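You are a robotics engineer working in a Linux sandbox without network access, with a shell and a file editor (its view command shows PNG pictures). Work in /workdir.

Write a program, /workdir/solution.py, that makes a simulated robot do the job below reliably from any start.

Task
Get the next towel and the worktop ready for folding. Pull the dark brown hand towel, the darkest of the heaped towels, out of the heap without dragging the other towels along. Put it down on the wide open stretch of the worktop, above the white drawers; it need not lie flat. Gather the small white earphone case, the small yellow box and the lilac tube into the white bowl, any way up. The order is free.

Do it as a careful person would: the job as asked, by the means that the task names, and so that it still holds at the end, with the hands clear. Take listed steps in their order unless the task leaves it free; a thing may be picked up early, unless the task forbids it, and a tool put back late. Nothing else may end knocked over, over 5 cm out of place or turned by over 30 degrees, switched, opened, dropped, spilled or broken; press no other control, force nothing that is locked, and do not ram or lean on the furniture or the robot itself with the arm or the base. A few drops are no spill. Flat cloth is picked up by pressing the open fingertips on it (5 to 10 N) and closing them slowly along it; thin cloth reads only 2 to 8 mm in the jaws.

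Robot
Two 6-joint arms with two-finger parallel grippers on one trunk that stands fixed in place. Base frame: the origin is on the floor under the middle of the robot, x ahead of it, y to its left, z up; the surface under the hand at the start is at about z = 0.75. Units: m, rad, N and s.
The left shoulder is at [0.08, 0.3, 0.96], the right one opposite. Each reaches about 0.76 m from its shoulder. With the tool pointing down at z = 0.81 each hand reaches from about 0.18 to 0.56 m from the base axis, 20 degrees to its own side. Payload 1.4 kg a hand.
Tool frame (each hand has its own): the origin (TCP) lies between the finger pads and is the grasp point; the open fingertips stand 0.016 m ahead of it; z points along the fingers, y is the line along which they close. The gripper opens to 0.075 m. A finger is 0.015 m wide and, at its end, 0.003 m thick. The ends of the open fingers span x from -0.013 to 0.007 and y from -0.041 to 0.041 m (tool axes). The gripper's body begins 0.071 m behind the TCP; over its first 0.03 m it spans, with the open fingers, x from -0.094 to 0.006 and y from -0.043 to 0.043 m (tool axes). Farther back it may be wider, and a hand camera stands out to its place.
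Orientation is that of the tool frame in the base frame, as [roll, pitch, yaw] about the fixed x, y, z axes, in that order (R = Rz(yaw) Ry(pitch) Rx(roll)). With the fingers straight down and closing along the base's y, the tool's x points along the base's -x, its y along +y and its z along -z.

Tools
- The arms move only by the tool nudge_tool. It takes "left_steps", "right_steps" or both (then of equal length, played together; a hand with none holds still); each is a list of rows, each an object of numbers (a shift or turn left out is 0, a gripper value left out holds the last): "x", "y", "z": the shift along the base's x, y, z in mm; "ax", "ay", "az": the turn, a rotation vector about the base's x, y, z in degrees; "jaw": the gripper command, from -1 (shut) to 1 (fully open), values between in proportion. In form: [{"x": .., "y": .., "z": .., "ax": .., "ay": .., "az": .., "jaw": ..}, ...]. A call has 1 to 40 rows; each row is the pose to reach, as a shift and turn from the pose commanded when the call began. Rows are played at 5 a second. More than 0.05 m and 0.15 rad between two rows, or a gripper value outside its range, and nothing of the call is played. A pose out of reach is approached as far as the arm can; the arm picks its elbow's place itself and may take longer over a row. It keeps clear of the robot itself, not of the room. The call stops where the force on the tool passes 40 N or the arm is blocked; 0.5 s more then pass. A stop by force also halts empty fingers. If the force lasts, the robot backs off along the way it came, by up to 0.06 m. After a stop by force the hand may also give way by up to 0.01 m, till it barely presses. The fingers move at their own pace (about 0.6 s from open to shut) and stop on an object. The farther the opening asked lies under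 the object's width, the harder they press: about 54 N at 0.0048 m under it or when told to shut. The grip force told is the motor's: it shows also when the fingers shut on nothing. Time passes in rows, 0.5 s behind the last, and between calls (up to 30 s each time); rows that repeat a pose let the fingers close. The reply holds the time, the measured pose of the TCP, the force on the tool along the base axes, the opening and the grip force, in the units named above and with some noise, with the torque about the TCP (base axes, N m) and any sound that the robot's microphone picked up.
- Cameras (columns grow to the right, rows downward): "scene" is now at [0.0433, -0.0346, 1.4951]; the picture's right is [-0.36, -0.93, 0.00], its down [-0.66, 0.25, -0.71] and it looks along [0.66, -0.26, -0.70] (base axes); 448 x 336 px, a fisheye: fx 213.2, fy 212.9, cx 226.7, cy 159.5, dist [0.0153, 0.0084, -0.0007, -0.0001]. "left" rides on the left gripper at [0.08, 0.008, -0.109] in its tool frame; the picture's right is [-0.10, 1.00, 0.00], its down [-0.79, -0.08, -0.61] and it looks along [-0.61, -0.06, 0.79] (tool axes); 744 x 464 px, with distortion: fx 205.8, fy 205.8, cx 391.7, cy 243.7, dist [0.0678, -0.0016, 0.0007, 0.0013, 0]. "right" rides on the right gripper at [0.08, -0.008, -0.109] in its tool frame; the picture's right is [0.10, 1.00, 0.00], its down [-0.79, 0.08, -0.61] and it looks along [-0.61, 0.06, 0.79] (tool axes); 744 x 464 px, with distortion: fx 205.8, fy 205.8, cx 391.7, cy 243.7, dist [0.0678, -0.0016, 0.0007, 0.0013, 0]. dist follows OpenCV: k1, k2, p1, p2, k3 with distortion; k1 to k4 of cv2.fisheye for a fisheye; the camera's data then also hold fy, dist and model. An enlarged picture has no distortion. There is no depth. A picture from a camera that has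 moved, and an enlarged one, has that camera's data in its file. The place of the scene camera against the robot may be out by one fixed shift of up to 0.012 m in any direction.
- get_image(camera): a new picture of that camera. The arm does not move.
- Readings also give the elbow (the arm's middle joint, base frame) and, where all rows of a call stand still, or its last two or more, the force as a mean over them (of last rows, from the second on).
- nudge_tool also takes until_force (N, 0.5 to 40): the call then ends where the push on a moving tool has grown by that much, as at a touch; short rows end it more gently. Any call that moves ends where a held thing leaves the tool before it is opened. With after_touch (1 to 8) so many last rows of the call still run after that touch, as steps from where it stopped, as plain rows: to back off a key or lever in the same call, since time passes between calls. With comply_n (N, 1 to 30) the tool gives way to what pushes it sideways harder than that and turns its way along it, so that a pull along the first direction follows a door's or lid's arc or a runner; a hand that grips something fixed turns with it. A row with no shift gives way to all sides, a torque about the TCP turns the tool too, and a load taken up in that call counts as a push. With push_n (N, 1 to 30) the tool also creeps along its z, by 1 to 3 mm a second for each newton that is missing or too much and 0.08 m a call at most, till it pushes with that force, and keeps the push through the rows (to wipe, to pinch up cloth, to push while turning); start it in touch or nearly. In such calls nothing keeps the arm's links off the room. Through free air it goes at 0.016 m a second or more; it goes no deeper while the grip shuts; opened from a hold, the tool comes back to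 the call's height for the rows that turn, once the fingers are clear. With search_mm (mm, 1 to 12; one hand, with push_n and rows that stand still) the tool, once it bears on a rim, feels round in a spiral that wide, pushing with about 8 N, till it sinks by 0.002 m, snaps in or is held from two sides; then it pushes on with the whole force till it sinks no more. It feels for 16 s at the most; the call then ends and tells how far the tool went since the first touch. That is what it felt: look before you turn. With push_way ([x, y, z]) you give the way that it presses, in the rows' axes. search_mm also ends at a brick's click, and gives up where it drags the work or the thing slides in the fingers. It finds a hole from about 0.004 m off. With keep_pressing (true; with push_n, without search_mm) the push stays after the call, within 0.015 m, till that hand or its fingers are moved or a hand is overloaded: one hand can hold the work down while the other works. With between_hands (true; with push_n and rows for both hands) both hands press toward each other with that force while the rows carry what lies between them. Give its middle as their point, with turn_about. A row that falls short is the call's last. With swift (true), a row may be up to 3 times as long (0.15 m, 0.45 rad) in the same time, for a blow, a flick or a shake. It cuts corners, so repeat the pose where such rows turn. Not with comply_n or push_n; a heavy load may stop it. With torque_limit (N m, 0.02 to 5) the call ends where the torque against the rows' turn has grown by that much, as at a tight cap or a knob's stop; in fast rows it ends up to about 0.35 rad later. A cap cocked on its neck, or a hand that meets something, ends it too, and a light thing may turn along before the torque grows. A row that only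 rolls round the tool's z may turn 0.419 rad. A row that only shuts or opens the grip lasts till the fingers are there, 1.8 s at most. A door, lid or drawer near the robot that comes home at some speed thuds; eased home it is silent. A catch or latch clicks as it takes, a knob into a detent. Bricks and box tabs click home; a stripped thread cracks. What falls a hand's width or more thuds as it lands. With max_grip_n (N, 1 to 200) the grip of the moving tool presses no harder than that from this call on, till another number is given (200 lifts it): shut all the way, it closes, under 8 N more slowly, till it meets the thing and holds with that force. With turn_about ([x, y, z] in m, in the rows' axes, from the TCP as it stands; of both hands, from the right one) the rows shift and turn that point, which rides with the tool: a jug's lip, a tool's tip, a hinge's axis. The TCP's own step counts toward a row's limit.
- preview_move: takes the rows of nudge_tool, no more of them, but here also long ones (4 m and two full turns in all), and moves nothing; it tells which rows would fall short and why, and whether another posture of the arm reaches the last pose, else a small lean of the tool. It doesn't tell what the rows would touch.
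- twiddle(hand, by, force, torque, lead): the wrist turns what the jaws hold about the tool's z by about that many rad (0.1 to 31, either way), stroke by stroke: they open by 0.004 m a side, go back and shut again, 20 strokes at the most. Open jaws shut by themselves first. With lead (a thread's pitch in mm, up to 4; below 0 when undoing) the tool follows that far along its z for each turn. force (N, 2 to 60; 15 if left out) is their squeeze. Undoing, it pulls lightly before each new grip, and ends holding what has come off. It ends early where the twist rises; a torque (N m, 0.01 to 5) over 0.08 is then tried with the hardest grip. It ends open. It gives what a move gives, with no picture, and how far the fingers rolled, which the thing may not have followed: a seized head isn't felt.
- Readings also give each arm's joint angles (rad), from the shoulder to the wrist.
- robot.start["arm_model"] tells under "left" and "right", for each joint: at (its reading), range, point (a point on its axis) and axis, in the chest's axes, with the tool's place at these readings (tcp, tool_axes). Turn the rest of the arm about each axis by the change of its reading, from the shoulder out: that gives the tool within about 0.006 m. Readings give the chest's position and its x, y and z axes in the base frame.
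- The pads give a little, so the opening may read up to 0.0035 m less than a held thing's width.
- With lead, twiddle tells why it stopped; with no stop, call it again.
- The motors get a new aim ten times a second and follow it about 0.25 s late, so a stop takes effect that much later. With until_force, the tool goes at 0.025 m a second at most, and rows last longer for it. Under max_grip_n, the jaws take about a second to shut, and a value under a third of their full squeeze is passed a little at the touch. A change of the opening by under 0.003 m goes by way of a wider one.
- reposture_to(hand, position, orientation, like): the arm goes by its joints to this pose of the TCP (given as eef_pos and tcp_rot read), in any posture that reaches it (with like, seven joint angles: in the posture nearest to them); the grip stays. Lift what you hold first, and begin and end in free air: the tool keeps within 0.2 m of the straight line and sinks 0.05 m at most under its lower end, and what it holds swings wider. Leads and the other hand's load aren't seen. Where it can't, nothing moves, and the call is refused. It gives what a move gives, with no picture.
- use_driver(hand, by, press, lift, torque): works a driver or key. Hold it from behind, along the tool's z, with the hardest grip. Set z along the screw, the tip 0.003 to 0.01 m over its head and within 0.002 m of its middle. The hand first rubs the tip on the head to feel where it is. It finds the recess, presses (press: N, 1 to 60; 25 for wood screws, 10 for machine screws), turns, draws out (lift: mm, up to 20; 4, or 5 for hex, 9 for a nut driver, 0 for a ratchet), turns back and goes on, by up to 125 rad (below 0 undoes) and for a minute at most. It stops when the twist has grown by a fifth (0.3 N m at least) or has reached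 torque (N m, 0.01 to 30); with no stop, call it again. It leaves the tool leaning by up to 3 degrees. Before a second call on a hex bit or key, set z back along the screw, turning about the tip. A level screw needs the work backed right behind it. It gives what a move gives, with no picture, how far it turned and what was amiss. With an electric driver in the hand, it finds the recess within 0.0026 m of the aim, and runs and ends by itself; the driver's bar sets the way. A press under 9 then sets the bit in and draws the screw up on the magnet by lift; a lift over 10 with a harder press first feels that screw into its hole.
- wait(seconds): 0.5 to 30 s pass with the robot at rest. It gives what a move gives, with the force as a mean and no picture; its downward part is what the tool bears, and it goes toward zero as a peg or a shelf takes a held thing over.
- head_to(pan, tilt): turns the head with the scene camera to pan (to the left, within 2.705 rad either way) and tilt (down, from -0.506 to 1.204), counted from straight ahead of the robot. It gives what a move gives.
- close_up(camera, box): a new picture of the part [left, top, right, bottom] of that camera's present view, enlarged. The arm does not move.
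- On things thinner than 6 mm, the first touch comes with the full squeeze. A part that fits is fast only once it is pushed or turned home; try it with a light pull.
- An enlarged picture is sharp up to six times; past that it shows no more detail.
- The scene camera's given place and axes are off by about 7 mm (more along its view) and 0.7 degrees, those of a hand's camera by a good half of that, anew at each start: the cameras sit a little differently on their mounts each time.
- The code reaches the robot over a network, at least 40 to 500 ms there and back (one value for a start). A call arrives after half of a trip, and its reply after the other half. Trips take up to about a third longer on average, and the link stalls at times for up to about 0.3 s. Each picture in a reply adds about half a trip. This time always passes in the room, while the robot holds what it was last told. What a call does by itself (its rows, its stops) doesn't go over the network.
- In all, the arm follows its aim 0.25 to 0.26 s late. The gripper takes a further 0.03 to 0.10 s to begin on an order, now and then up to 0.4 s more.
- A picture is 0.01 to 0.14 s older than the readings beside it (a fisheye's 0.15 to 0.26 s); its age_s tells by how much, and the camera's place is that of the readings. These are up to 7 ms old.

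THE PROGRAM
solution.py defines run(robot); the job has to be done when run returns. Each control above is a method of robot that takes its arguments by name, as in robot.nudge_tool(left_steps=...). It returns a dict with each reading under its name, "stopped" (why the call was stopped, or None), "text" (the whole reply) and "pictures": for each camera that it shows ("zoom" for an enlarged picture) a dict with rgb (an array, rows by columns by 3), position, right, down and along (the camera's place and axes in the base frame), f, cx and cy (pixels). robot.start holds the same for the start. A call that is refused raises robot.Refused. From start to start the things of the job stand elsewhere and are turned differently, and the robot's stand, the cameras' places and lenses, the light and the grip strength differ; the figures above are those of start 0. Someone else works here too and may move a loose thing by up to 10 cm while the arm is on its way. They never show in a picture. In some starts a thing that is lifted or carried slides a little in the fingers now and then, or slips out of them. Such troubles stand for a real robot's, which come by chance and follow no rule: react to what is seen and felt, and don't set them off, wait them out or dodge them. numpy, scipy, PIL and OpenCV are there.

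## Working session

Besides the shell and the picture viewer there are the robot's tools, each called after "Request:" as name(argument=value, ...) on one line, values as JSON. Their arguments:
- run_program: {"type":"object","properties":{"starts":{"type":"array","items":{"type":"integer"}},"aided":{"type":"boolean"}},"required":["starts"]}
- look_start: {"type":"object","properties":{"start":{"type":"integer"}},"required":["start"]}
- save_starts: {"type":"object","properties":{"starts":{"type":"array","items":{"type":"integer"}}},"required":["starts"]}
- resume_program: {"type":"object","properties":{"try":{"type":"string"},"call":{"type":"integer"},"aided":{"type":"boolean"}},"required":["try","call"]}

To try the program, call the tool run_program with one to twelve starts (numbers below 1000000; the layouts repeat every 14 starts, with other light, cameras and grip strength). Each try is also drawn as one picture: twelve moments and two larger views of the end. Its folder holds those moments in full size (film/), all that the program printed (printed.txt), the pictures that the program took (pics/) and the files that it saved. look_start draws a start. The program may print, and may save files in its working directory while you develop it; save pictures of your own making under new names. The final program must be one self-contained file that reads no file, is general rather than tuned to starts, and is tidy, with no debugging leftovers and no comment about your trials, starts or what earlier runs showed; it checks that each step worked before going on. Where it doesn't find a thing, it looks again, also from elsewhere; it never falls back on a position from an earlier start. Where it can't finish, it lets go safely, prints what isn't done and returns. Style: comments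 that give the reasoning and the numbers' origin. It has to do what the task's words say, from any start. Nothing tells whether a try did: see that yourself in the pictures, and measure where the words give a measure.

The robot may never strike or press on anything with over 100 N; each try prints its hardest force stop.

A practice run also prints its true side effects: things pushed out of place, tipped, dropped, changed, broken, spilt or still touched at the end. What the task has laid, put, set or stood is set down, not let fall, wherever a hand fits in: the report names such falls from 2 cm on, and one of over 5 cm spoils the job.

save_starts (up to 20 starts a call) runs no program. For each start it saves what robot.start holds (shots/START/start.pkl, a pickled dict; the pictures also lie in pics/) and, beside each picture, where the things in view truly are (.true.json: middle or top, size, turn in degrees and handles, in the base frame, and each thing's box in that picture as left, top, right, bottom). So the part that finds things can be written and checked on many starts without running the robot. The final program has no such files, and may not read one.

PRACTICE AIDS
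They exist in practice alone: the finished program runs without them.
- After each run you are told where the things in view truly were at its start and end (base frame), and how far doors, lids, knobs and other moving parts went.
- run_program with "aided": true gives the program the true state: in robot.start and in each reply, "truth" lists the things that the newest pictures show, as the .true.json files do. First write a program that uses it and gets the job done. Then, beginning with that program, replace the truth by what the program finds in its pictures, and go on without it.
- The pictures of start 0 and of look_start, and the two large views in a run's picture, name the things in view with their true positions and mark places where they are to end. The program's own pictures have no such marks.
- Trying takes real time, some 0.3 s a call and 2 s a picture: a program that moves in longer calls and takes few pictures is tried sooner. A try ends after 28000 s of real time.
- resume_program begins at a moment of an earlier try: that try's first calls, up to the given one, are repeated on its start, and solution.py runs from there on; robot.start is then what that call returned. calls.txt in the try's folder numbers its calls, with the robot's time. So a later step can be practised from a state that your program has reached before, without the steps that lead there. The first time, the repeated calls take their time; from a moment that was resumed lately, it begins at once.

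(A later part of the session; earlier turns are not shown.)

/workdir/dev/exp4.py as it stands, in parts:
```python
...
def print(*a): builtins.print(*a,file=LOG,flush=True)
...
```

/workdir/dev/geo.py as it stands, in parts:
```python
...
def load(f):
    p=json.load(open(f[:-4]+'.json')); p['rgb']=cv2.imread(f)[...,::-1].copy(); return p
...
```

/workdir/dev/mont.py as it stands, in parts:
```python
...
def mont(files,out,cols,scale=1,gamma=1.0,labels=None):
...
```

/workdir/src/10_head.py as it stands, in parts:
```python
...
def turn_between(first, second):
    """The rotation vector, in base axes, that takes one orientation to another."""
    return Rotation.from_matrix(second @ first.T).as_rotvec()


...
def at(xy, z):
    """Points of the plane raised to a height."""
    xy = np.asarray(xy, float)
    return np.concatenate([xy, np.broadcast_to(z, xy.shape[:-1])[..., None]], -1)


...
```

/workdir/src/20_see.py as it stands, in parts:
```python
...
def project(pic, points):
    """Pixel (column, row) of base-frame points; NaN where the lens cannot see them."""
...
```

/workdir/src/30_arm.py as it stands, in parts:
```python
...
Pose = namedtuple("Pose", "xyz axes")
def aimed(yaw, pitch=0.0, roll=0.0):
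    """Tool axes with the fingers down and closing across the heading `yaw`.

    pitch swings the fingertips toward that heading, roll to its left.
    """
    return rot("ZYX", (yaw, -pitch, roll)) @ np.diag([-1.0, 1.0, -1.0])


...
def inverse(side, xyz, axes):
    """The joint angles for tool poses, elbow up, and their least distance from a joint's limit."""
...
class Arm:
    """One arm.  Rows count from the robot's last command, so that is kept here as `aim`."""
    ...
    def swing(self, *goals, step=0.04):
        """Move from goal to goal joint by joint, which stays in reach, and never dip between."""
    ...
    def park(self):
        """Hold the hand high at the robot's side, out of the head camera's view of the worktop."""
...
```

```bash
cd /workdir; head -c 14000 runs/007_start10/log.txt | cut -c1-260
```

```text
[   3.4 r    4] #1 right 14 rows at [ 0.034 -0.593  1.019] w 0.0749 g 0.0 F [0.3, -0.2, 1.3]  
[   3.4 r    4]       TRUTH dark brown hand towel [0.309, -0.806, 0.763] yaw None tilt None
[   3.4 r    4]       TRUTH white earphone case [0.267, -0.209, 0.763] yaw -157.0 tilt 0
[   3.4 r    4]       TRUTH white bowl [0.547, -0.043, 0.781] yaw 47.0 tilt 0
[   3.4 r    4]       TRUTH yellow plaster box [0.391, -0.151, 0.763] yaw 38.0 tilt 0
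[   3.4 r    4]       TRUTH lilac hand cream tube [0.457, -0.22, 0.758] yaw 23.0 tilt 0
[   3.4 r    4]       TRUTH slate grey hand towel [0.172, -0.77, 0.816] yaw None tilt None
[   3.4 r    4]       TRUTH dark mauve bath towel [0.141, -0.84, 0.792] yaw None tilt None
[   3.4 r    4]       TRUTH mauve grey bath towel [0.117, -0.922, 0.827] yaw None tilt None
[   3.4 r    4]       TRUTH face towel carton [-0.276, -0.787, 0.789] yaw -135.0 tilt 0
[   5.2 r    6] #2 left 6 rows at [0.236 0.449 1.019] w 0.0749 g 0.0 F [0.6, -2.5, -1.0]  
[   6.5 r    8] #3 head_to {'pan': -0.1, 'tilt': 0.95}
[   6.5 r    9] #4 close_up {'camera': 'scene', 'box': [117, 50, 337, 270]}
[   6.5 r   11] find_bowl pic [0.35 0.  ] 0.500 -> ([ 0.556 -0.035], 0.750, 0.941)
[   6.5 r   12] find_thing pic case [0.35 0.  ] 0.500 ([ 0.556 -0.035], 0.750, 0.941) -> ([ 0.275 -0.205], 0.419, 1.193)
[   6.5 r   12] find_thing pic box [0.35 0.  ] 0.500 ([ 0.556 -0.035], 0.750, 0.941) -> ([ 0.4   -0.145], 2.251, 0.947)
[   6.5 r   14] find_thing pic tube [0.35 0.  ] 0.500 ([ 0.556 -0.035], 0.750, 0.941) -> ([ 0.466 -0.212], 1.937, 0.940)
[   6.5 r   14] plan_grasp right case ([ 0.275 -0.205], 0.419, 1.193) ([ 0.556 -0.035], 0.750, 0.941) [(box, [ 0.4   -0.145], 2.251, 0.026), (tube, [ 0.466 -0.212], 1.937, 0.016)] None -> (right, P([ 0.275 -0.205  0.767] lean 10 hd 24), 0.419, 0.065, 0.214)
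[   6.5 r   14] plan_grasp left case ([ 0.275 -0.205], 0.419, 1.193) ([ 0.556 -0.035], 0.750, 0.941) [(box, [ 0.4   -0.145], 2.251, 0.026), (tube, [ 0.466 -0.212], 1.937, 0.016)] None -> (left, P([ 0.275 -0.205  0.774] lean 23 hd -152), 3.560, 0.065, 0.926)
[   6.5 r   14] plan_grasp right case ([ 0.275 -0.205], 0.419, 1.193) ([ 0.556 -0.035], 0.750, 0.941) [(box, [ 0.4   -0.145], 2.251, 0.026), (tube, [ 0.466 -0.212], 1.937, 0.016)] None -> (right, P([ 0.275 -0.205  0.767] lean 10 hd 24), 0.419, 0.065, 0.214)
[  10.9 r   17] #5 right 1 rows at [ 0.033 -0.594  1.02 ] w 0.065 g 0.1 F [0.5, 3.5, -2.2]  
[  15.1 r   22] #6 right 18 rows at [ 0.274 -0.205  0.887] w 0.065 g 0.1 F [4.5, 2.2, -0.4]  
[  15.1 r   24] #7 get_image {'camera': 'right'}
[  15.1 r   24] find_thing pic case [ 0.275 -0.205] 0.130 ([ 0.556 -0.035], 0.750, 0.941) -> ([ 0.266 -0.207], 0.471, 1.117)
[  15.1 r   24] plan_grasp right case ([ 0.266 -0.207], 0.471, 1.117) ([ 0.556 -0.035], 0.750, 0.941) [(box, [ 0.4   -0.145], 2.251, 0.026), (tube, [ 0.466 -0.212], 1.937, 0.016)] arr -> (right, P([ 0.266 -0.207  0.767] lean 10 hd 27), 0.471, 0.065, 0.260)
[  17.1 r   26] #8 right 5 rows at [ 0.267 -0.207  0.824] w 0.065 g 0.2 F [1.1, -1.3, 3.2]  
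[  17.1 r   26]       TRUTH white earphone case [0.216, -0.223, 0.763] yaw -160.0 tilt 0
[  17.1 r   28] #9 get_image {'camera': 'right'}
[  17.1 r   28]       TRUTH white earphone case [0.208, -0.225, 0.763] yaw -160.0 tilt 0
[  17.1 r   28] find_thing pic case [ 0.266 -0.207] 0.040 -> None
[  17.1 r   28] plan_grasp right case ([ 0.266 -0.207], 0.471, 1.117) ([ 0.556 -0.035], 0.750, 0.941) [(box, [ 0.4   -0.145], 2.251, 0.026), (tube, [ 0.466 -0.212], 1.937, 0.016)] arr -> (right, P([ 0.266 -0.207  0.767] lean 10 hd 27), 0.471, 0.065, 0.218)
[  18.7 r   30] #10 right 3 rows at [ 0.246 -0.217  0.888] w 0.065 g 0.0 F [-0.6, -0.8, -3.7]  
[  18.7 r   30]       TRUTH white earphone case [0.193, -0.23, 0.763] yaw -160.0 tilt 0
[  19.5 r   31] #11 right 1 rows at [ 0.263 -0.21   0.886] w 0.065 g 0.1 F [-3.9, -2.9, -1.2]  
[  19.5 r   33] #12 get_image {'camera': 'right'}
[  19.5 r   33] find_thing pic case [ 0.266 -0.207] 0.130 ([ 0.556 -0.035], 0.750, 0.941) -> ([ 0.194 -0.231], 0.471, 1.141)
[  19.5 r   33] plan_grasp right case ([ 0.194 -0.231], 0.471, 1.141) ([ 0.556 -0.035], 0.750, 0.941) [(box, [ 0.4   -0.145], 2.251, 0.026), (tube, [ 0.466 -0.212], 1.937, 0.016)] arr -> (right, P([ 0.194 -0.231  0.767] lean 10 hd 27), 0.471, 0.065, 0.214)
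[  20.9 r   35] #13 right 2 rows at [ 0.225 -0.22   0.89 ] w 0.065 g 0.0 F [3.1, 0.6, 0.1]  
[  20.9 r   36] #14 get_image {'camera': 'right'}
[  20.9 r   36] find_thing pic case [ 0.194 -0.231] 0.130 ([ 0.556 -0.035], 0.750, 0.941) -> ([ 0.197 -0.229], 0.524, 0.762)
[  20.9 r   36] plan_grasp right case ([ 0.197 -0.229], 0.524, 0.762) ([ 0.556 -0.035], 0.750, 0.941) [(box, [ 0.4   -0.145], 2.251, 0.026), (tube, [ 0.466 -0.212], 1.937, 0.016)] arr -> (right, P([ 0.197 -0.229  0.767] lean 10 hd 30), 0.524, 0.065, 0.259)
[  22.2 r   38] #15 right 5 rows at [ 0.225 -0.22   0.89 ] w 0.065 g 0.0 F [3.2, -0.3, 0.9]  
[  26.4 r   43] #16 right 18 rows at [ 0.034 -0.599  1.018] w 0.065 g 0.1 F [0.7, 2.0, -2.6]  
[  27.5 r   44] #17 head_to {'pan': -0.1, 'tilt': 0.95}
[  27.5 r   46] #18 close_up {'camera': 'scene', 'box': [117, 50, 337, 270]}
[  27.5 r   50] find_bowl pic [0.35 0.  ] 0.500 -> ([ 0.555 -0.036], 0.750, 0.942)
[  27.5 r   54] find_thing pic case [0.35 0.  ] 0.500 ([ 0.555 -0.036], 0.750, 0.942) -> ([0.505 0.24 ], 0.628, 0.746)
[  27.5 r   56] find_thing pic box [0.35 0.  ] 0.500 ([ 0.555 -0.036], 0.750, 0.942) -> ([ 0.4   -0.145], 2.251, 0.947)
[  27.5 r   57] find_thing pic tube [0.35 0.  ] 0.500 ([ 0.555 -0.036], 0.750, 0.942) -> ([ 0.466 -0.212], 1.937, 0.943)
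[  27.5 r   57] plan_grasp right case ([0.505 0.24 ], 0.628, 0.746) ([ 0.555 -0.036], 0.750, 0.942) [(box, [ 0.4   -0.145], 2.251, 0.026), (tube, [ 0.466 -0.212], 1.937, 0.016)] None -> None
[  27.5 r   57] plan_grasp left case ([0.505 0.24 ], 0.628, 0.746) ([ 0.555 -0.036], 0.750, 0.942) [(box, [ 0.4   -0.145], 2.251, 0.026), (tube, [ 0.466 -0.212], 1.937, 0.016)] None -> (left, P([0.505 0.24  0.767] lean 20 hd 36), 0.628, 0.065, 0.438)
[  27.5 r   57] plan_grasp left case ([0.505 0.24 ], 0.628, 0.746) ([ 0.555 -0.036], 0.750, 0.942) [(box, [ 0.4   -0.145], 2.251, 0.026), (tube, [ 0.466 -0.212], 1.937, 0.016)] None -> (left, P([0.505 0.24  0.767] lean 20 hd 36), 0.628, 0.065, 0.438)
[  32.2 r   60] #19 left 1 rows at [0.236 0.449 1.019] w 0.065 g 0.1 F [1.0, 0.5, 0.4]  
[  34.9 r   63] #20 left 10 rows at [0.503 0.237 0.889] w 0.065 g 0.1 F [-1.7, 1.3, 0.4]  
[  34.9 r   65] #21 get_image {'camera': 'left'}
[  34.9 r   65] find_thing pic case [0.505 0.24 ] 0.130 ([ 0.555 -0.036], 0.750, 0.942) -> ([0.473 0.195], 0.838, 0.732)
[  34.9 r   65] plan_grasp left case ([0.473 0.195], 0.838, 0.732) ([ 0.555 -0.036], 0.750, 0.942) [(box, [ 0.4   -0.145], 2.251, 0.026), (tube, [ 0.466 -0.212], 1.937, 0.016)] arr -> (left, P([0.473 0.195 0.767] lean 20 hd 48), 0.838, 0.065, 0.639)
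[  36.3 r   67] #22 left 2 rows at [0.476 0.195 0.882] w 0.065 g 0.1 F [6.8, -1.9, 0.3]  
[  36.3 r   68] #23 get_image {'camera': 'left'}
[  36.3 r   68] find_thing pic case [0.473 0.195] 0.130 ([ 0.555 -0.036], 0.750, 0.942) -> ([0.446 0.157], 0.785, 0.683)
[  36.3 r   68] plan_grasp left case ([0.446 0.157], 0.785, 0.683) ([ 0.555 -0.036], 0.750, 0.942) [(box, [ 0.4   -0.145], 2.251, 0.026), (tube, [ 0.466 -0.212], 1.937, 0.016)] arr -> (left, P([0.446 0.157 0.767] lean 20 hd 45), 0.785, 0.065, 0.520)
[  37.8 r   70] #24 left 2 rows at [0.445 0.156 0.889] w 0.065 g 0.2 F [2.8, -1.4, -0.6]  
[  37.8 r   71] #25 get_image {'camera': 'left'}
[  37.8 r   71] find_thing pic case [0.446 0.157] 0.130 ([ 0.555 -0.036], 0.750, 0.942) -> ([0.438 0.152], 0.838, 0.750)
[  37.8 r   71] plan_grasp left case ([0.438 0.152], 0.838, 0.750) ([ 0.555 -0.036], 0.750, 0.942) [(box, [ 0.4   -0.145], 2.251, 0.026), (tube, [ 0.466 -0.212], 1.937, 0.016)] arr -> (left, P([0.438 0.152 0.767] lean 20 hd 48), 0.838, 0.065, 0.527)
[  39.8 r   73] #26 left 5 rows at [0.437 0.151 0.833] w 0.065 g 0.0 F [1.4, 0.0, 2.1]  
[  39.8 r   75] #27 get_image {'camera': 'left'}
[  39.8 r   75] find_thing pic case [0.438 0.152] 0.040 -> ([0.419 0.133], 1.100, 0.656)
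[  39.8 r   75] plan_grasp left case ([0.419 0.133], 1.100, 0.656) ([ 0.555 -0.036], 0.750, 0.942) [(box, [ 0.4   -0.145], 2.251, 0.026), (tube, [ 0.466 -0.212], 1.937, 0.016)] arr -> (left, P([0.419 0.133 0.767] lean 20 hd 63), 1.100, 0.065, 0.729)
[  41.6 r   77] #28 left 3 rows at [0.416 0.134 0.82 ] w 0.065 g 0.0 F [-6.4, 4.9, 0.3]  
[  41.6 r   78] #29 get_image {'camera': 'left'}
[  41.6 r   78] find_thing pic case [0.419 0.133] 0.040 -> None
[  41.6 r   78] plan_grasp left case ([0.419 0.133], 1.100, 0.656) ([ 0.555 -0.036], 0.750, 0.942) [(box, [ 0.4   -0.145], 2.251, 0.026), (tube, [ 0.466 -0.212], 1.937, 0.016)] arr -> (left, P([0.419 0.133 0.767] lean 20 hd 63), 1.100, 0.065, 0.520)
[  43.2 r   80] #30 left 3 rows at [0.397 0.143 0.879] w 0.065 g 0.0 F [-0.5, 0.2, -2.2]  
[  44.0 r   81] #31 left 1 rows at [0.415 0.134 0.884] w 0.065 g 0.1 F [-7.1, 5.9, -1.9]  
[  44.0 r   82] #32 get_image {'camera': 'left'}
[  44.0 r   83] find_thing pic case [0.419 0.133] 0.130 ([ 0.555 -0.036], 0.750, 0.942) -> None
[  47.2 r   86] #33 left 11 rows at [0.236 0.45  1.014] w 0.065 g 0.1 F [1.1, -0.1, -1.4]  
[  48.3 r   88] #34 head_to {'pan': -0.1, 'tilt': 0.95}
[  48.3 r   89] #35 close_up {'camera': 'scene', 'box': [117, 50, 337, 270]}
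[  48.3 r   91] find_bowl pic [0.35 0.  ] 0.500 -> ([ 0.555 -0.036], 0.750, 0.943)
[  48.3 r   92] find_thing pic case [0.35 0.  ] 0.500 ([ 0.555 -0.036], 0.750, 0.943) -> ([0.505 0.24 ], 0.628, 0.742)
[  48.3 r   92] find_thing pic box [0.35 0.  ] 0.500 ([ 0.555 -0.036], 0.750, 0.943) -> ([ 0.401 -0.146], 2.251, 0.947)
[  48.3 r   92] find_thing pic tube [0.35 0.  ] 0.500 ([ 0.555 -0.036], 0.750, 0.943) -> ([ 0.466 -0.212], 1.937, 0.943)
[  48.3 r   92] plan_grasp right case ([0.505 0.24 ], 0.628, 0.742) ([ 0.555 -0.036], 0.750, 0.943) [(box, [ 0.401 -0.146], 2.251, 0.026), (tube, [ 0.466 -0.212], 1.937, 0.016)] None -> None
[  48.3 r   92] plan_grasp left case ([0.505 0.24 ], 0.628, 0.742) ([ 0.555 -0.036], 0.750, 0.943) [(box, [ 0.401 -0.146], 2.251, 0.026), (tube, [ 0.466 -0.212], 1.937, 0.016)] None -> (left, P([0.505 0.24  0.767] lean 20 hd 36), 0.628, 0.065, 0.438)
[  48.3 r   92] plan_grasp left case ([0.505 0.24 ], 0.628, 0.742) ([ 0.555 -0.036], 0.750, 0.943) [(box, [ 0.401 -0.146], 2.251, 0.026), (tube, [ 0.466 -0.212], 1.937, 0.016)] None -> (left, P([0.505 0.24  0.767] lean 20 hd 36), 0.628, 0.065, 0.438)
[  52.2 r   95] #36 left 1 rows at [0.236 0.45  1.014] w 0.065 g 0.0 F [2.3, 0.5, 0.6]  
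[  54.8 r   97] #37 left 10 rows at [0.5   0.24  0.884] w 0.065 g 0.0 F [-7.0, 1.5, -0.4]  
[  54.8 r  100] #38 get_image {'camera': 'left'}
[  54.8 r  100] find_thing pic case [0.505 0.24 ] 0.130 ([ 0.555 -0.036], 0.750, 0.943) -> ([0.47  0.194], 0.838, 0.713)
[  54.8 r  100] plan_grasp left case ([0.47  0.194], 0.838, 0.713) ([ 0.555 -0.036], 0.750, 0.943) [(box, [ 0.401 -0.146], 2.251, 0.026), (tube, [ 0.466 -0.212], 1.937, 0.016)] arr -> (left, P([0.47  0.194 0.767] lean 20 hd 48), 0.838, 0.065, 0.640)
[  56.2 r  101] #39 left 2 rows at [0.473 0.193 0.879] w 0.065 g 0.0 F [-0.7, 1.2, -0.6]  
[  56.2 r  103] #40 get_image {'camera': 'left'}
[  56.2 r  103] find_thing pic case [0.47  0.194] 0.130 ([ 0.555 -0.036], 0.750, 0.943) -> ([0.441 0.152], 0.785, 0.694)
[  56.2 r  103] plan_grasp left case ([0.441 0.152], 0.785, 0.694) ([ 0.555 -0.036], 0.750, 0.943) [(box, [ 0.401 -0.146], 2.251, 0.026), (tube, [ 0.466 -0.212], 1.937, 0.016)] arr -> (left, P([0.441 0.152 0.767] lean 20 hd 45), 0.785, 0.065, 0.521)
[  57.7 r  105] #41 left 2 rows at [0.443 0.152 0.89 ] w 0.065 g 0.0 F [6.5, -2.0, -0.1]  
[  57.7 r  107] #42 get_image {'camera': 'left'}
[  57.7 r  107] find_thing pic case [0.441 0.152] 0.130 ([ 0.555 -0.036], 0.750, 0.943) -> ([0.437 0.149], 0.838, 0.730)
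[  57.7 r  107] plan_grasp left case ([0.437 0.149], 0.838, 0.730) ([ 0.555 -0.036], 0.750, 0.943) [(box, [ 0.401 -0.146], 2.251, 0.026), (tube, [ 0.466 -0.212], 1.937, 0.016)] arr -> (left, P([0.437 0.149 0.767] lean 20 hd 48), 0.838, 0.065, 0.528)
[  59.7 r  109] #43 left 5 rows at [0.439 0.15  0.835] w 0.065 g 0.1 F [0.9, -0.1, 2.2]  
[  59.7 r  110] #44 get_image {'camera': 'left'}
[  59.7 r  111] find_thing pic case [0.437 0.149] 0.040 -> ([0.426 0.138], 0.628, 0.652)
[  59.7 r  111] plan_grasp left case ([0.426 0.138], 0.628, 0.652) ([ 0.555 -0.036], 0.750, 0.943) [(box, [ 0.401 -0.146], 2.251, 0.026), (tube, [ 0.466 -0.212], 1.937, 0.016)] arr -> (left, P([0.426 0.138 0.767] lean 20 hd 36), 0.628, 0.065, 0.635)
[  60.9 r  112] #45 left 2 rows at [0.424 0.14  0.814] w 0.065 g 0.1 F [4.4, -1.9, 0.5]  
[  60.9 r  114] #46 get_image {'camera': 'left'}
[  60.9 r  114] find_thing pic case [0.426 0.138] 0.040 -> ([0.415 0.134], 0.838, 0.909)
[  60.9 r  114] plan_grasp left case ([0.415 0.134], 0.838, 0.909) ([ 0.555 -0.036], 0.750, 0.943) [(box, [ 0.401 -0.146], 2.251, 0.026), (tube, [ 0.466 -0.212], 1.937, 0.016)] arr -> (left, P([0.415 0.134 0.767] lean 20 hd 48), 0.838, 0.065, 0.660)
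[  63.1 r  116] #47 left 6 rows at [0.417 0.131 0.775] w 0.065 g 0.0 F [0.3, 0.2, 2.4]  
[  63.1 r  119] #48 get_image {'camera': 'left'}
[  63.1 r  119] find_thing pic case [0.415 0.134] 0.040 -> ([0.385 0.139], 2.042, 0.715)
[  63.1 r  119] plan_grasp left case ([0.385 0.139], 2.042, 0.715) ([ 0.555 -0.036], 0.750, 0.943) [(box, [ 0.401 -0.146], 2.251, 0.026), (tube, [ 0.466 -0.212], 1.937, 0.016)] arr -> (left, P([0.385 0.139 0.767] lean 20 hd -63), 5.184, 0.065, 1.976)
[  65.1 r  121] #49 left 5 rows at [0.393 0.14  0.885] w 0.065 g 0.1 F [-3.5, 3.5, -2.6]  
[  69.1 r  125] #50 left 17 rows at [0.384 0.136 0.887] w 0.065 g 0.0 F [3.7, -2.4, -0.1]  
[  69.1 r  128] #51 get_image {'camera': 'left'}
[  69.1 r  128] find_thing pic case [0.385 0.139] 0.130 ([ 0.555 -0.036], 0.750, 0.943) -> ([0.263 0.078], 0.995, 0.670)
[  69.1 r  128] plan_grasp left case ([0.263 0.078], 0.995, 0.67
```

```bash
cd /workdir && grep -v "plan_grasp" runs/007_start3/log.txt | cut -c1-230 | head -90
```

```text
[   3.6 r    5] #1 right 14 rows at [ 0.034 -0.597  1.019] w 0.0751 g 0.0 F [1.4, 4.2, -2.3]  
[   3.6 r    5]       TRUTH dark brown hand towel [0.309, -0.735, 0.763] yaw None tilt None
[   3.6 r    5]       TRUTH white earphone case [0.366, -0.054, 0.763] yaw 166.0 tilt 0
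[   3.6 r    5]       TRUTH white bowl [0.508, 0.107, 0.781] yaw 44.0 tilt 0
[   3.6 r    5]       TRUTH yellow plaster box [0.327, -0.172, 0.763] yaw 78.0 tilt 0
[   3.6 r    5]       TRUTH lilac hand cream tube [0.487, -0.203, 0.758] yaw 178.0 tilt 0
[   3.6 r    5]       TRUTH slate grey hand towel [0.172, -0.699, 0.816] yaw None tilt None
[   3.6 r    5]       TRUTH dark mauve bath towel [0.141, -0.769, 0.792] yaw None tilt None
[   3.6 r    5]       TRUTH mauve grey bath towel [0.117, -0.852, 0.827] yaw None tilt None
[   3.6 r    5]       TRUTH face towel carton [-0.276, -0.716, 0.789] yaw -135.0 tilt 0
[   5.6 r    7] #2 left 6 rows at [0.235 0.449 1.019] w 0.0751 g 0.1 F [0.3, -1.1, -2.7]  
[   7.1 r    9] #3 head_to {'pan': -0.1, 'tilt': 0.95}
[   7.1 r   11] #4 close_up {'camera': 'scene', 'box': [117, 50, 337, 270]}
[   7.1 r   13] find_bowl pic [0.35 0.  ] 0.500 -> ([0.504 0.108], 0.750, 0.898)
[   7.1 r   15] find_thing pic case [0.35 0.  ] 0.500 ([0.504 0.108], 0.750, 0.898) -> ([ 0.364 -0.051], 2.880, 1.105)
[   7.1 r   15] find_thing pic box [0.35 0.  ] 0.500 ([0.504 0.108], 0.750, 0.898) -> ([ 0.324 -0.173], 2.932, 0.923)
[   7.1 r   16] find_thing pic tube [0.35 0.  ] 0.500 ([0.504 0.108], 0.750, 0.898) -> ([ 0.484 -0.206], 1.518, 0.934)
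[  12.1 r   20] #5 left 1 rows at [0.235 0.449 1.019] w 0.0649 g 0.1 F [1.4, 0.7, 0.8]  
[  16.1 r   25] #6 left 16 rows at [ 0.364 -0.048  0.888] w 0.0649 g 0.0 F [-8.1, 8.8, -2.4]  
[  16.1 r   27] #7 get_image {'camera': 'left'}
[  16.1 r   28] find_thing pic case [ 0.364 -0.051] 0.130 ([0.504 0.108], 0.750, 0.898) -> ([ 0.36  -0.054], 2.932, 1.157)
[  18.7 r   30] #8 left 5 rows at [ 0.362 -0.055  0.828] w 0.0649 g 0.0 F [0.0, 0.5, 1.4]  
[  18.7 r   33] #9 get_image {'camera': 'left'}
[  18.7 r   33] find_thing pic case [ 0.36  -0.054] 0.040 -> ([ 0.359 -0.054], 2.932, 1.036)
[  21.1 r   36] #10 left 5 rows at [ 0.36  -0.057  0.77 ] w 0.0649 g 0.0 F [0.7, 0.4, 4.0]  
[  21.1 r   37] #11 get_image {'camera': 'left'}
[  21.1 r   37] find_thing pic case [ 0.359 -0.054] 0.040 -> ([ 0.361 -0.056], 2.723, 0.684)
[  21.1 r   37] straddle  left case -> ((left, P([ 0.359 -0.054  0.767] lean 10 hd -12), 6.074, 0.065, 0.168), 0.001)
[  25.8 r   42] #12 left 3 rows at [ 0.361 -0.059  0.769] w 0.0306 g 16.4 F [-1.8, 4.1, 3.8]  
[  25.8 r   42]       TRUTH white earphone case [0.366, -0.059, 0.764] yaw 167.0 tilt 0
[  28.6 r   46] #13 left 6 rows at [ 0.355 -0.052  0.863] w 0.0126 g 0.2 F [0.0, -0.2, 0.3] stopped in row 6 (left hand): the held thing left the tool; the commanded pose is now the measured one 
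[  28.6 r   46]       TRUTH white earphone case [0.362, -0.062, 0.763] yaw -172.0 tilt 0
[  29.9 r   48] #14 left 2 rows at [ 0.344 -0.037  0.887] w 0.0 g 41.5 F [5.2, -6.8, 1.1]  
[  30.9 r   49] #15 left 1 rows at [ 0.359 -0.053  0.892] w 0.0 g 41.7 F [-6.7, 9.1, -1.5]  
[  33.6 r   52] #16 left 9 rows at [ 0.36  -0.056  0.794] w 0.0 g 41.5 F [-1.4, 1.9, 10.1]  
[  35.4 r   54] #17 left 5 rows at [ 0.343 -0.035  0.883] w 0.0 g 41.3 F [-2.7, 2.9, -2.4]  
[  35.4 r   54]       TRUTH white earphone case [0.361, -0.059, 0.763] yaw -172.0 tilt 0
[  39.2 r   58] #18 left 15 rows at [0.238 0.45  1.018] w 0.0 g 41.8 F [4.5, 2.6, 2.6]  
[  40.5 r   59] #19 head_to {'pan': -0.1, 'tilt': 0.95}
[  40.5 r   61] #20 close_up {'camera': 'scene', 'box': [117, 50, 337, 270]}
[  40.5 r   63] find_bowl pic [0.35 0.  ] 0.500 -> ([0.504 0.109], 0.750, 0.900)
[  40.5 r   64] find_thing pic case [0.35 0.  ] 0.500 ([0.504 0.109], 0.750, 0.900) -> ([ 0.36  -0.058], 0.157, 1.083)
[  40.5 r   64] find_thing pic box [0.35 0.  ] 0.500 ([0.504 0.109], 0.750, 0.900) -> ([ 0.324 -0.172], 2.932, 0.924)
[  40.5 r   65] find_thing pic tube [0.35 0.  ] 0.500 ([0.504 0.109], 0.750, 0.900) -> ([ 0.485 -0.205], 1.518, 0.938)
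[  45.4 r   68] #21 right 1 rows at [ 0.033 -0.598  1.02 ] w 0.0649 g 0.0 F [-0.1, 0.4, -0.3]  
[  50.2 r   73] #22 right 20 rows at [ 0.378 -0.088  0.9  ] w 0.0649 g 0.0 F [1.4, -0.2, 0.9]  
[  51.3 r   75] #23 right 1 rows at [ 0.359 -0.054  0.893] w 0.0649 g 0.1 F [-2.8, -3.8, 0.0]  
[  51.3 r   77] #24 get_image {'camera': 'right'}
[  51.3 r   78] find_thing pic case [ 0.36  -0.058] 0.130 ([0.504 0.109], 0.750, 0.900) -> ([ 0.354 -0.048], 0.052, 1.008)
[  53.9 r   79] #25 right 5 rows at [ 0.354 -0.05   0.824] w 0.0649 g 0.0 F [1.0, -1.0, 1.8]  
[  53.9 r   81] #26 get_image {'camera': 'right'}
[  53.9 r   81] find_thing pic case [ 0.354 -0.048] 0.040 -> ([ 0.355 -0.052], 0.000, 0.679)
[  56.3 r   83] #27 right 5 rows at [ 0.354 -0.051  0.769] w 0.0649 g 0.0 F [-1.3, -1.4, 4.1]  
[  56.3 r   85] #28 get_image {'camera': 'right'}
[  56.3 r   85] find_thing pic case [ 0.355 -0.052] 0.040 -> ([ 0.356 -0.067], 2.775, 0.643)
[  56.3 r   85] straddle  right case -> ((right, P([ 0.355 -0.052  0.767] lean 20 hd -0), 0.000, 0.065, 0.491), 0.002)
[  60.5 r   89] #29 right 3 rows at [ 0.355 -0.051  0.769] w 0.0313 g 16.6 F [-1.6, -0.5, 2.2]  
[  60.5 r   89]       TRUTH white earphone case [0.361, -0.054, 0.764] yaw -175.0 tilt 0
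[  62.9 r   92] #30 right 6 rows at [ 0.35  -0.056  0.862] w 0.0119 g 0.0 F [0.4, -0.1, 0.8] stopped in row 6 (right hand): the held thing left the tool; the commanded pose is now the measured one 
[  62.9 r   92]       TRUTH white earphone case [0.349, -0.072, 0.763] yaw -155.0 tilt 0
[  64.1 r   94] #31 right 2 rows at [ 0.337 -0.068  0.886] w 0.0 g 28.9 F [4.2, 3.1, -0.3]  
[  65.1 r   96] #32 right 1 rows at [ 0.354 -0.054  0.886] w 0.0 g 28.9 F [-6.0, -4.7, -0.9]  
[  67.7 r   98] #33 right 9 rows at [ 0.364 -0.045  0.792] w 0.0 g 29.0 F [-2.5, -1.7, 12.4]  
[  67.7 r   98]       TRUTH white earphone case [0.358, -0.065, 0.763] yaw -154.0 tilt 0
[  69.5 r  101] #34 right 5 rows at [ 0.338 -0.068  0.884] w 0.0 g 28.8 F [0.3, -0.2, -2.3]  
[  69.5 r  101]       TRUTH white earphone case [0.353, -0.07, 0.763] yaw -153.0 tilt 0
[  74.3 r  106] #35 right 20 rows at [ 0.073 -0.604  1.007] w 0.0 g 28.7 F [0.3, 1.4, -2.0]  
[  75.3 r  108] #36 right 1 rows at [ 0.038 -0.599  1.015] w 0.0 g 28.3 F [1.3, 3.7, -3.2]  
[  76.6 r  110] #37 head_to {'pan': -0.1, 'tilt': 0.95}
[  76.6 r  111] #38 close_up {'camera': 'scene', 'box': [117, 50, 337, 270]}
[  76.6 r  113] find_bowl pic [0.35 0.  ] 0.500 -> ([0.504 0.108], 0.750, 0.918)
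[  76.6 r  114] find_thing pic case [0.35 0.  ] 0.500 ([0.504 0.108], 0.750, 0.918) -> ([ 0.351 -0.068], 0.471, 1.122)
[  76.6 r  114] find_thing pic box [0.35 0.  ] 0.500 ([0.504 0.108], 0.750, 0.918) -> ([ 0.324 -0.173], 2.932, 0.927)
[  76.6 r  115] find_thing pic tube [0.35 0.  ] 0.500 ([0.504 0.108], 0.750, 0.918) -> ([ 0.485 -0.206], 1.518, 0.935)
[  81.7 r  119] #39 left 1 rows at [0.237 0.45  1.018] w 0.0649 g 0.0 F [-0.9, 0.3, 0.1]  
[  85.8 r  125] #40 left 16 rows at [ 0.35  -0.064  0.886] w 0.0649 g 0.0 F [-0.1, 0.1, -0.2]  
[  85.8 r  127] #41 get_image {'camera': 'left'}
[  85.8 r  127] find_thing pic case [ 0.351 -0.068] 0.130 ([0.504 0.108], 0.750, 0.918) -> ([ 0.347 -0.072], 0.524, 1.166)
[  85.8 r  127] find_thing pic box [ 0.324 -0.173] 0.040 ([0.504 0.108], 0.750, 0.918) -> ([ 0.324 -0.18 ], 2.985, 0.926)
[  88.6 r  130] #42 left 5 rows at [ 0.35  -0.072  0.824] w 0.0649 g 0.1 F [-1.8, 2.7, 0.5]  
[  88.6 r  132] #43 get_image {'camera': 'left'}
[  88.6 r  132] find_thing pic case [ 0.347 -0.072] 0.040 -> ([ 0.347 -0.071], 0.576, 1.008)
[  91.0 r  135] #44 left 5 rows at [ 0.35  -0.071  0.771] w 0.0649 g 0.0 F [2.8, -2.1, 0.9]  
[  91.0 r  137] #45 get_image {'camera': 'left'}
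[  91.0 r  137] find_thing pic case [ 0.347 -0.071] 0.040 -> ([ 0.349 -0.073], 0.524, 0.617)
[  91.0 r  137] straddle  left case -> ((left, P([ 0.347 -0.071  0.766] lean 0 hd 33), 0.576, 0.065, 0.181), -0.002)
[  95.4 r  142] #46 left 3 rows at [ 0.349 -0.071  0.77 ] w 0.0306 g 16.6 F [2.7, -2.2, 1.7]  
[  97.4 r  146] #47 left 6 rows at [ 0.348 -0.067  0.863] w 0.0306 g 15.9 F [2.6, -3.8, -0.7]  
[  97.4 r  146]       TRUTH white earphone case [0.351, -0.066, 0.855] yaw -147.0 tilt 2
[  97.4 r  146] plan_release left case arr ([0.504 0.108], 0.750, 0.918) [] None -> (P([0.489 0.136 0.89 ] lean 4 hd -23), P([0.512 0.126 0.778] lean 4 hd -23), (case, [0.008 0.018], -0.409, 0.036))
```

```bash
cd /workdir && ls runs/007_start10/pics | grep png | tr '\n' ' ' | head -c 1500; cat dev/mont.py; python3 - <<'E'
import sys; sys.path.insert(0,'dev')
from mont import mont
import glob
f=sorted(glob.glob('runs/007_start10/pics/*.png'))
print(len(f))
E
```

```text
000_left.png 000_right.png 000_scene.png 005_zoom.png 009_right.png 012_right.png 015_right.png 017_right.png 023_zoom.png 027_left.png 029_left.png 031_left.png 033_left.png 036_left.png 039_left.png 043_zoom.png 047_left.png 049_left.png 051_left.png 053_left.png 056_left.png 058_left.png 062_left.png 064_left.png 066_left.png 069_left.png 075_zoom.png 079_left.png 081_left.png 084_left.png 086_left.png 089_left.png 092_left.png 094_left.png 097_left.png 100_left.png 103_left.png 107_zoom.png 111_left.png 113_left.png 115_left.png 118_left.png 120_left.png 122_left.png 126_left.png 128_left.png 130_left.png 132_left.png 137_zoom.png 141_right.png 143_right.png 145_right.png 150_right.png 158_right.png 160_right.png 162_right.png 167_right.png 176_zoom.png 179_zoom.png 181_scene.png import cv2,sys,numpy as np
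def mont(files,out,cols,scale=1,gamma=1.0,labels=None):
    ims=[]
    for i,f in enumerate(files):
        im=cv2.imread(f) if isinstance(f,str) else f
        im=(255*(im/255.)**gamma).astype(np.uint8)
        im=cv2.resize(im,None,fx=scale,fy=scale,interpolation=cv2.INTER_CUBIC if scale>1 else cv2.INTER_AREA)
        cv2.putText(im,str(labels[i] if labels else i),(4,16),0,0.55,(0,255,255),1)
        ims.append(im)
    H=max(i.shape[0] for i in ims);W=max(i.shape[1] for i in ims)
    ims=[np.pad(i,((0,H-i.shape[0]),(0,W-i.shape[1]),(0,0))) for i in ims]
    while len(ims)%cols: ims.append(np.zeros_like(ims[0]))
    cv2.imwrite(out,np.vstack([np.hstack(ims[i:i+cols]) for i in range(0,len(ims),cols)]))
60
```

View /workdir/runs/007_start10/film.png

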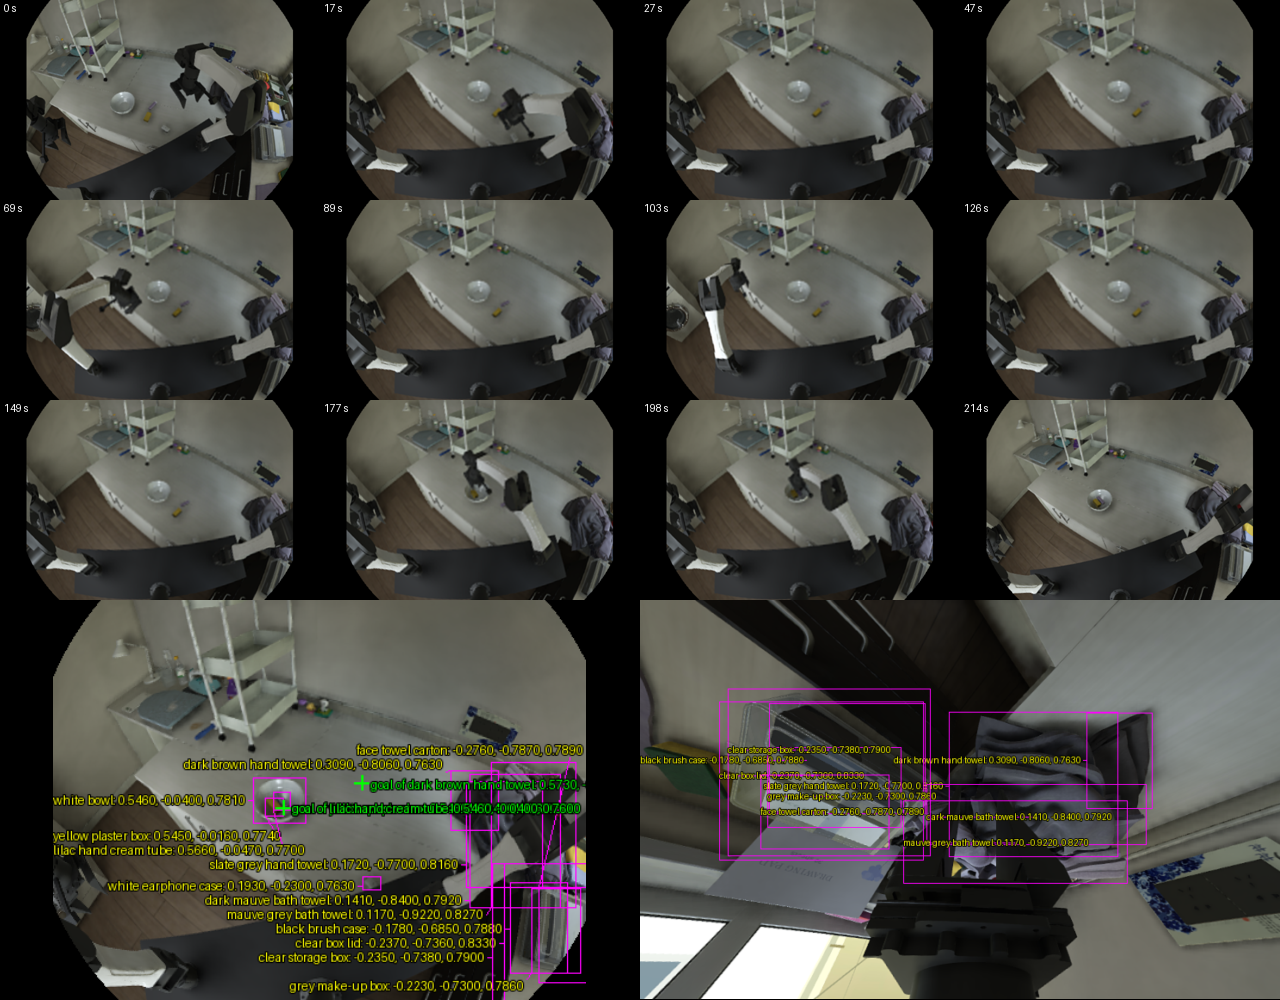

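```bash
cd /workdir && python3 - <<'E'
import sys; sys.path[:0]=['.','dev']
from mont import mont
import cv2, numpy as np
from geo import load
import importlib.util
exec(open('src/10_head.py').read()+open('src/20_see.py').read())
d='runs/007_start10/pics/'
ims=[]
for f,xy in (('023_zoom',(.505,.24)),('027_left',(.473,.195)),('031_left',(.438,.152)),('056_left',(.415,.134)),('058_left',(.385,.139)),('017_right',(.197,-.229))):
    p=load(d+f+'.png'); im=p['rgb'][...,::-1].copy()
    u=project(p,at(np.array(xy),.763)); cv2.circle(im,tuple(int(x) for x in u),25,(0,0,255),1); print(im.shape)
    ims.append(cv2.resize(im,(int(im.shape[1]*400/im.shape[0]),400)))
mont(ims,'view/a.png',2,1,.7)
E
```

```text
(448, 448, 3)
(464, 744, 3)
(464, 744, 3)
(464, 744, 3)
(464, 744, 3)
(464, 744, 3)
```

View /workdir/view/a.png

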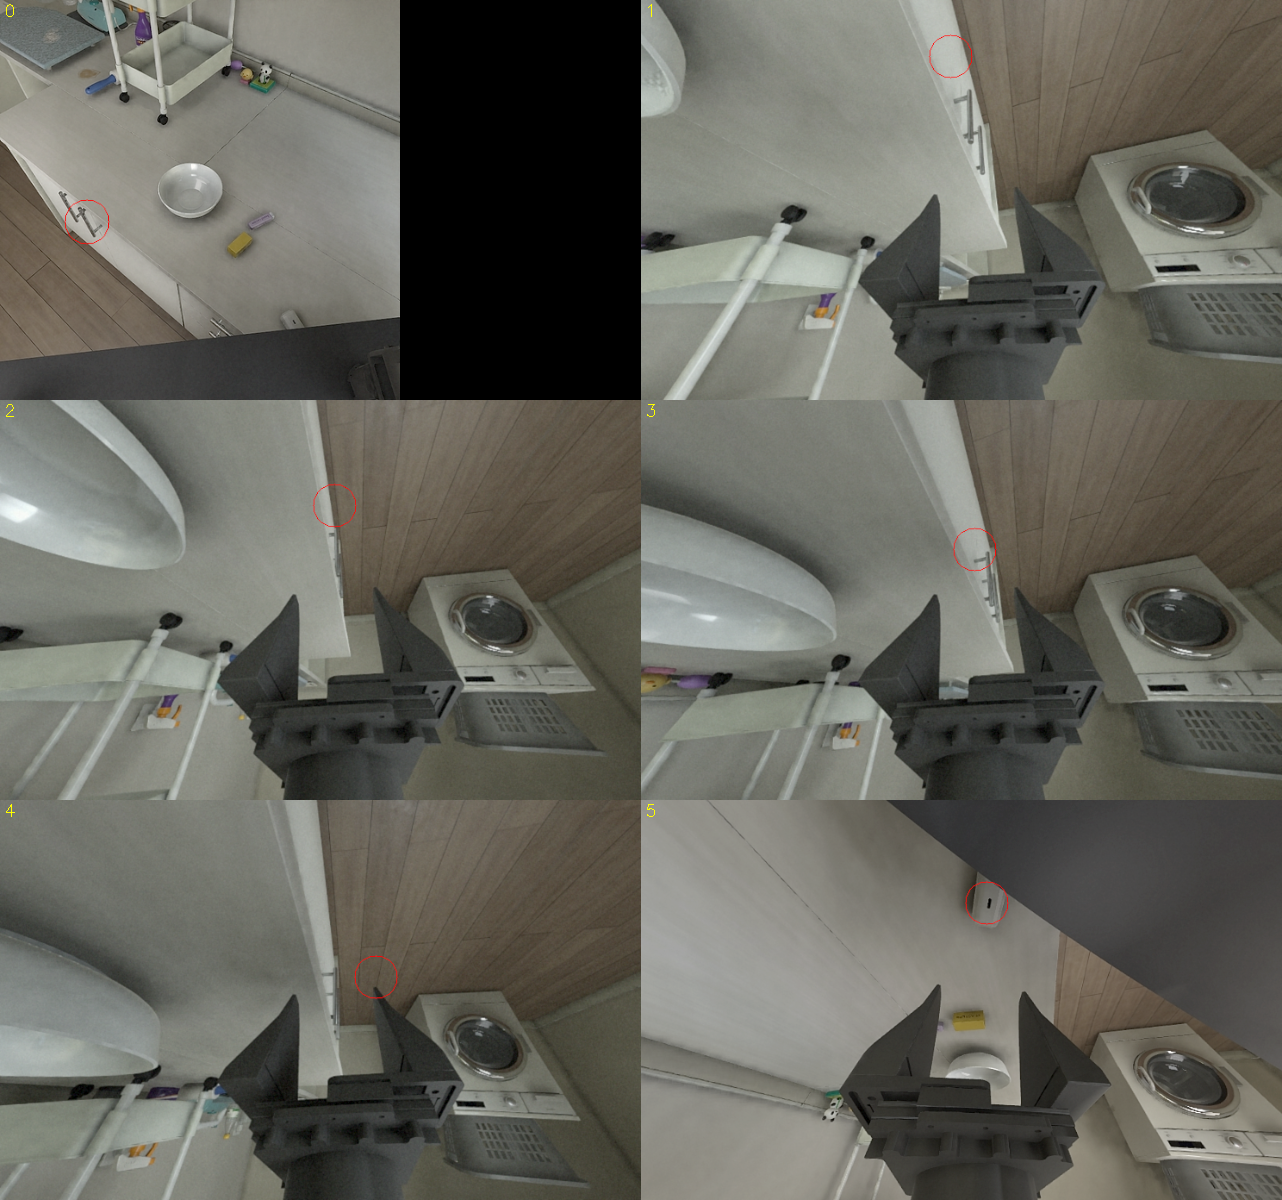

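```bash
cd /workdir && cat > dev/exp5.py <<'E'

def run(robot):
    import json
    out=open('prev.txt','w'); res=[]
    arms={s:Arm(robot,s) for s in ('right','left')}
    arm=arms['right']; arms['left'].park()
    def rows(poses):
        return [dict(zip(("x","y","z","ax","ay","az"),np.r_[1000*(p.xyz-arm.aim.xyz),np.degrees(turn_between(arm.aim.axes,p.axes))].tolist())) for p in poses]
    arm.swing(Pose(np.array([.33,-.2,.92]),aimed(0.2,0.1)))
    first=True
    for y in (-0.22,-0.1,0.0):
      for z in (0.77,0.83,0.89,0.95):
        for yaw,pitch in ((0,0),(0,-.4),(0,.35),(1.2,0)):
            P=[Pose(np.array([x,y,z]),aimed(yaw,pitch)) for x in np.arange(.33,.09,-.01)]
            r=robot.preview_move(right_steps=rows(P))
            if first: print(list(r.keys()),file=out); print({k:v for k,v in r.items() if k not in('pictures',)},file=out); first=False
            spare=[round(float(inverse('right',*p)[1]),2) for p in P]
            print(y,z,yaw,pitch,'ik ok to row',next((i+1 for i,s in enumerate(spare) if s<0),None),'|',r['text'][:700].replace('\n',' '),file=out,flush=True)
E
cat src/10_head.py src/20_see.py src/30_arm.py dev/exp5.py > solution.py
```

```text
(no output)
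```

Request:
run_program(starts=[10])

```text
start 10: the program ran to its end; ended at 8 s after 50 calls; force stops 0; side effects: none; picture: runs/008_start10/film.png
truly, at the start (base frame, m): dark brown hand towel middle [0.309, -0.806, 0.763], its own corners [[0.274, -0.958, 0.753], [0.143, -0.686, 0.754], [0.143, -0.756, 0.754], [0.241, -0.961, 0.759]], 27% lying open; folding top top [0.573, -0.346, 0.75], turned -135.0 degrees; white earphone case middle [0.267, -0.209, 0.763], turned -157.0 degrees; white bowl middle [0.547, -0.043, 0.781], turned 47.0 degrees; yellow plaster box middle [0.391, -0.151, 0.763], turned 38.0 degrees; lilac hand cream tube middle [0.457, -0.22, 0.758], turned 23.0 degrees; top white drawer unit drawer middle [0.353, -0.31, 0.639], slid to 0.0 (shut 0.0, open 0.475)
truly, at the end (base frame, m): folding top top [0.573, -0.346, 0.75], turned -135.0 degrees; white earphone case middle [0.267, -0.209, 0.763], turned -157.0 degrees; white bowl middle [0.547, -0.043, 0.781], turned 47.0 degrees; yellow plaster box middle [0.391, -0.151, 0.763], turned 38.0 degrees; lilac hand cream tube middle [0.457, -0.22, 0.758], turned 23.0 degrees; top white drawer unit drawer middle [0.353, -0.31, 0.639], slid to 0.0 (shut 0.0, open 0.475); second white drawer unit drawer middle [0.353, -0.31, 0.509], slid to -0.0 (shut 0.0, open 0.475)
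truly, parts that move: top white drawer unit drawer slides from 0 (shut) to 475 (open) mm: 0 at the start, 0 to 0 on the way, 0 at the end; second white drawer unit drawer slides from 0 (shut) to 475 (open) mm: -0 at the start, -0 to -0 on the way, -0 at the end
```

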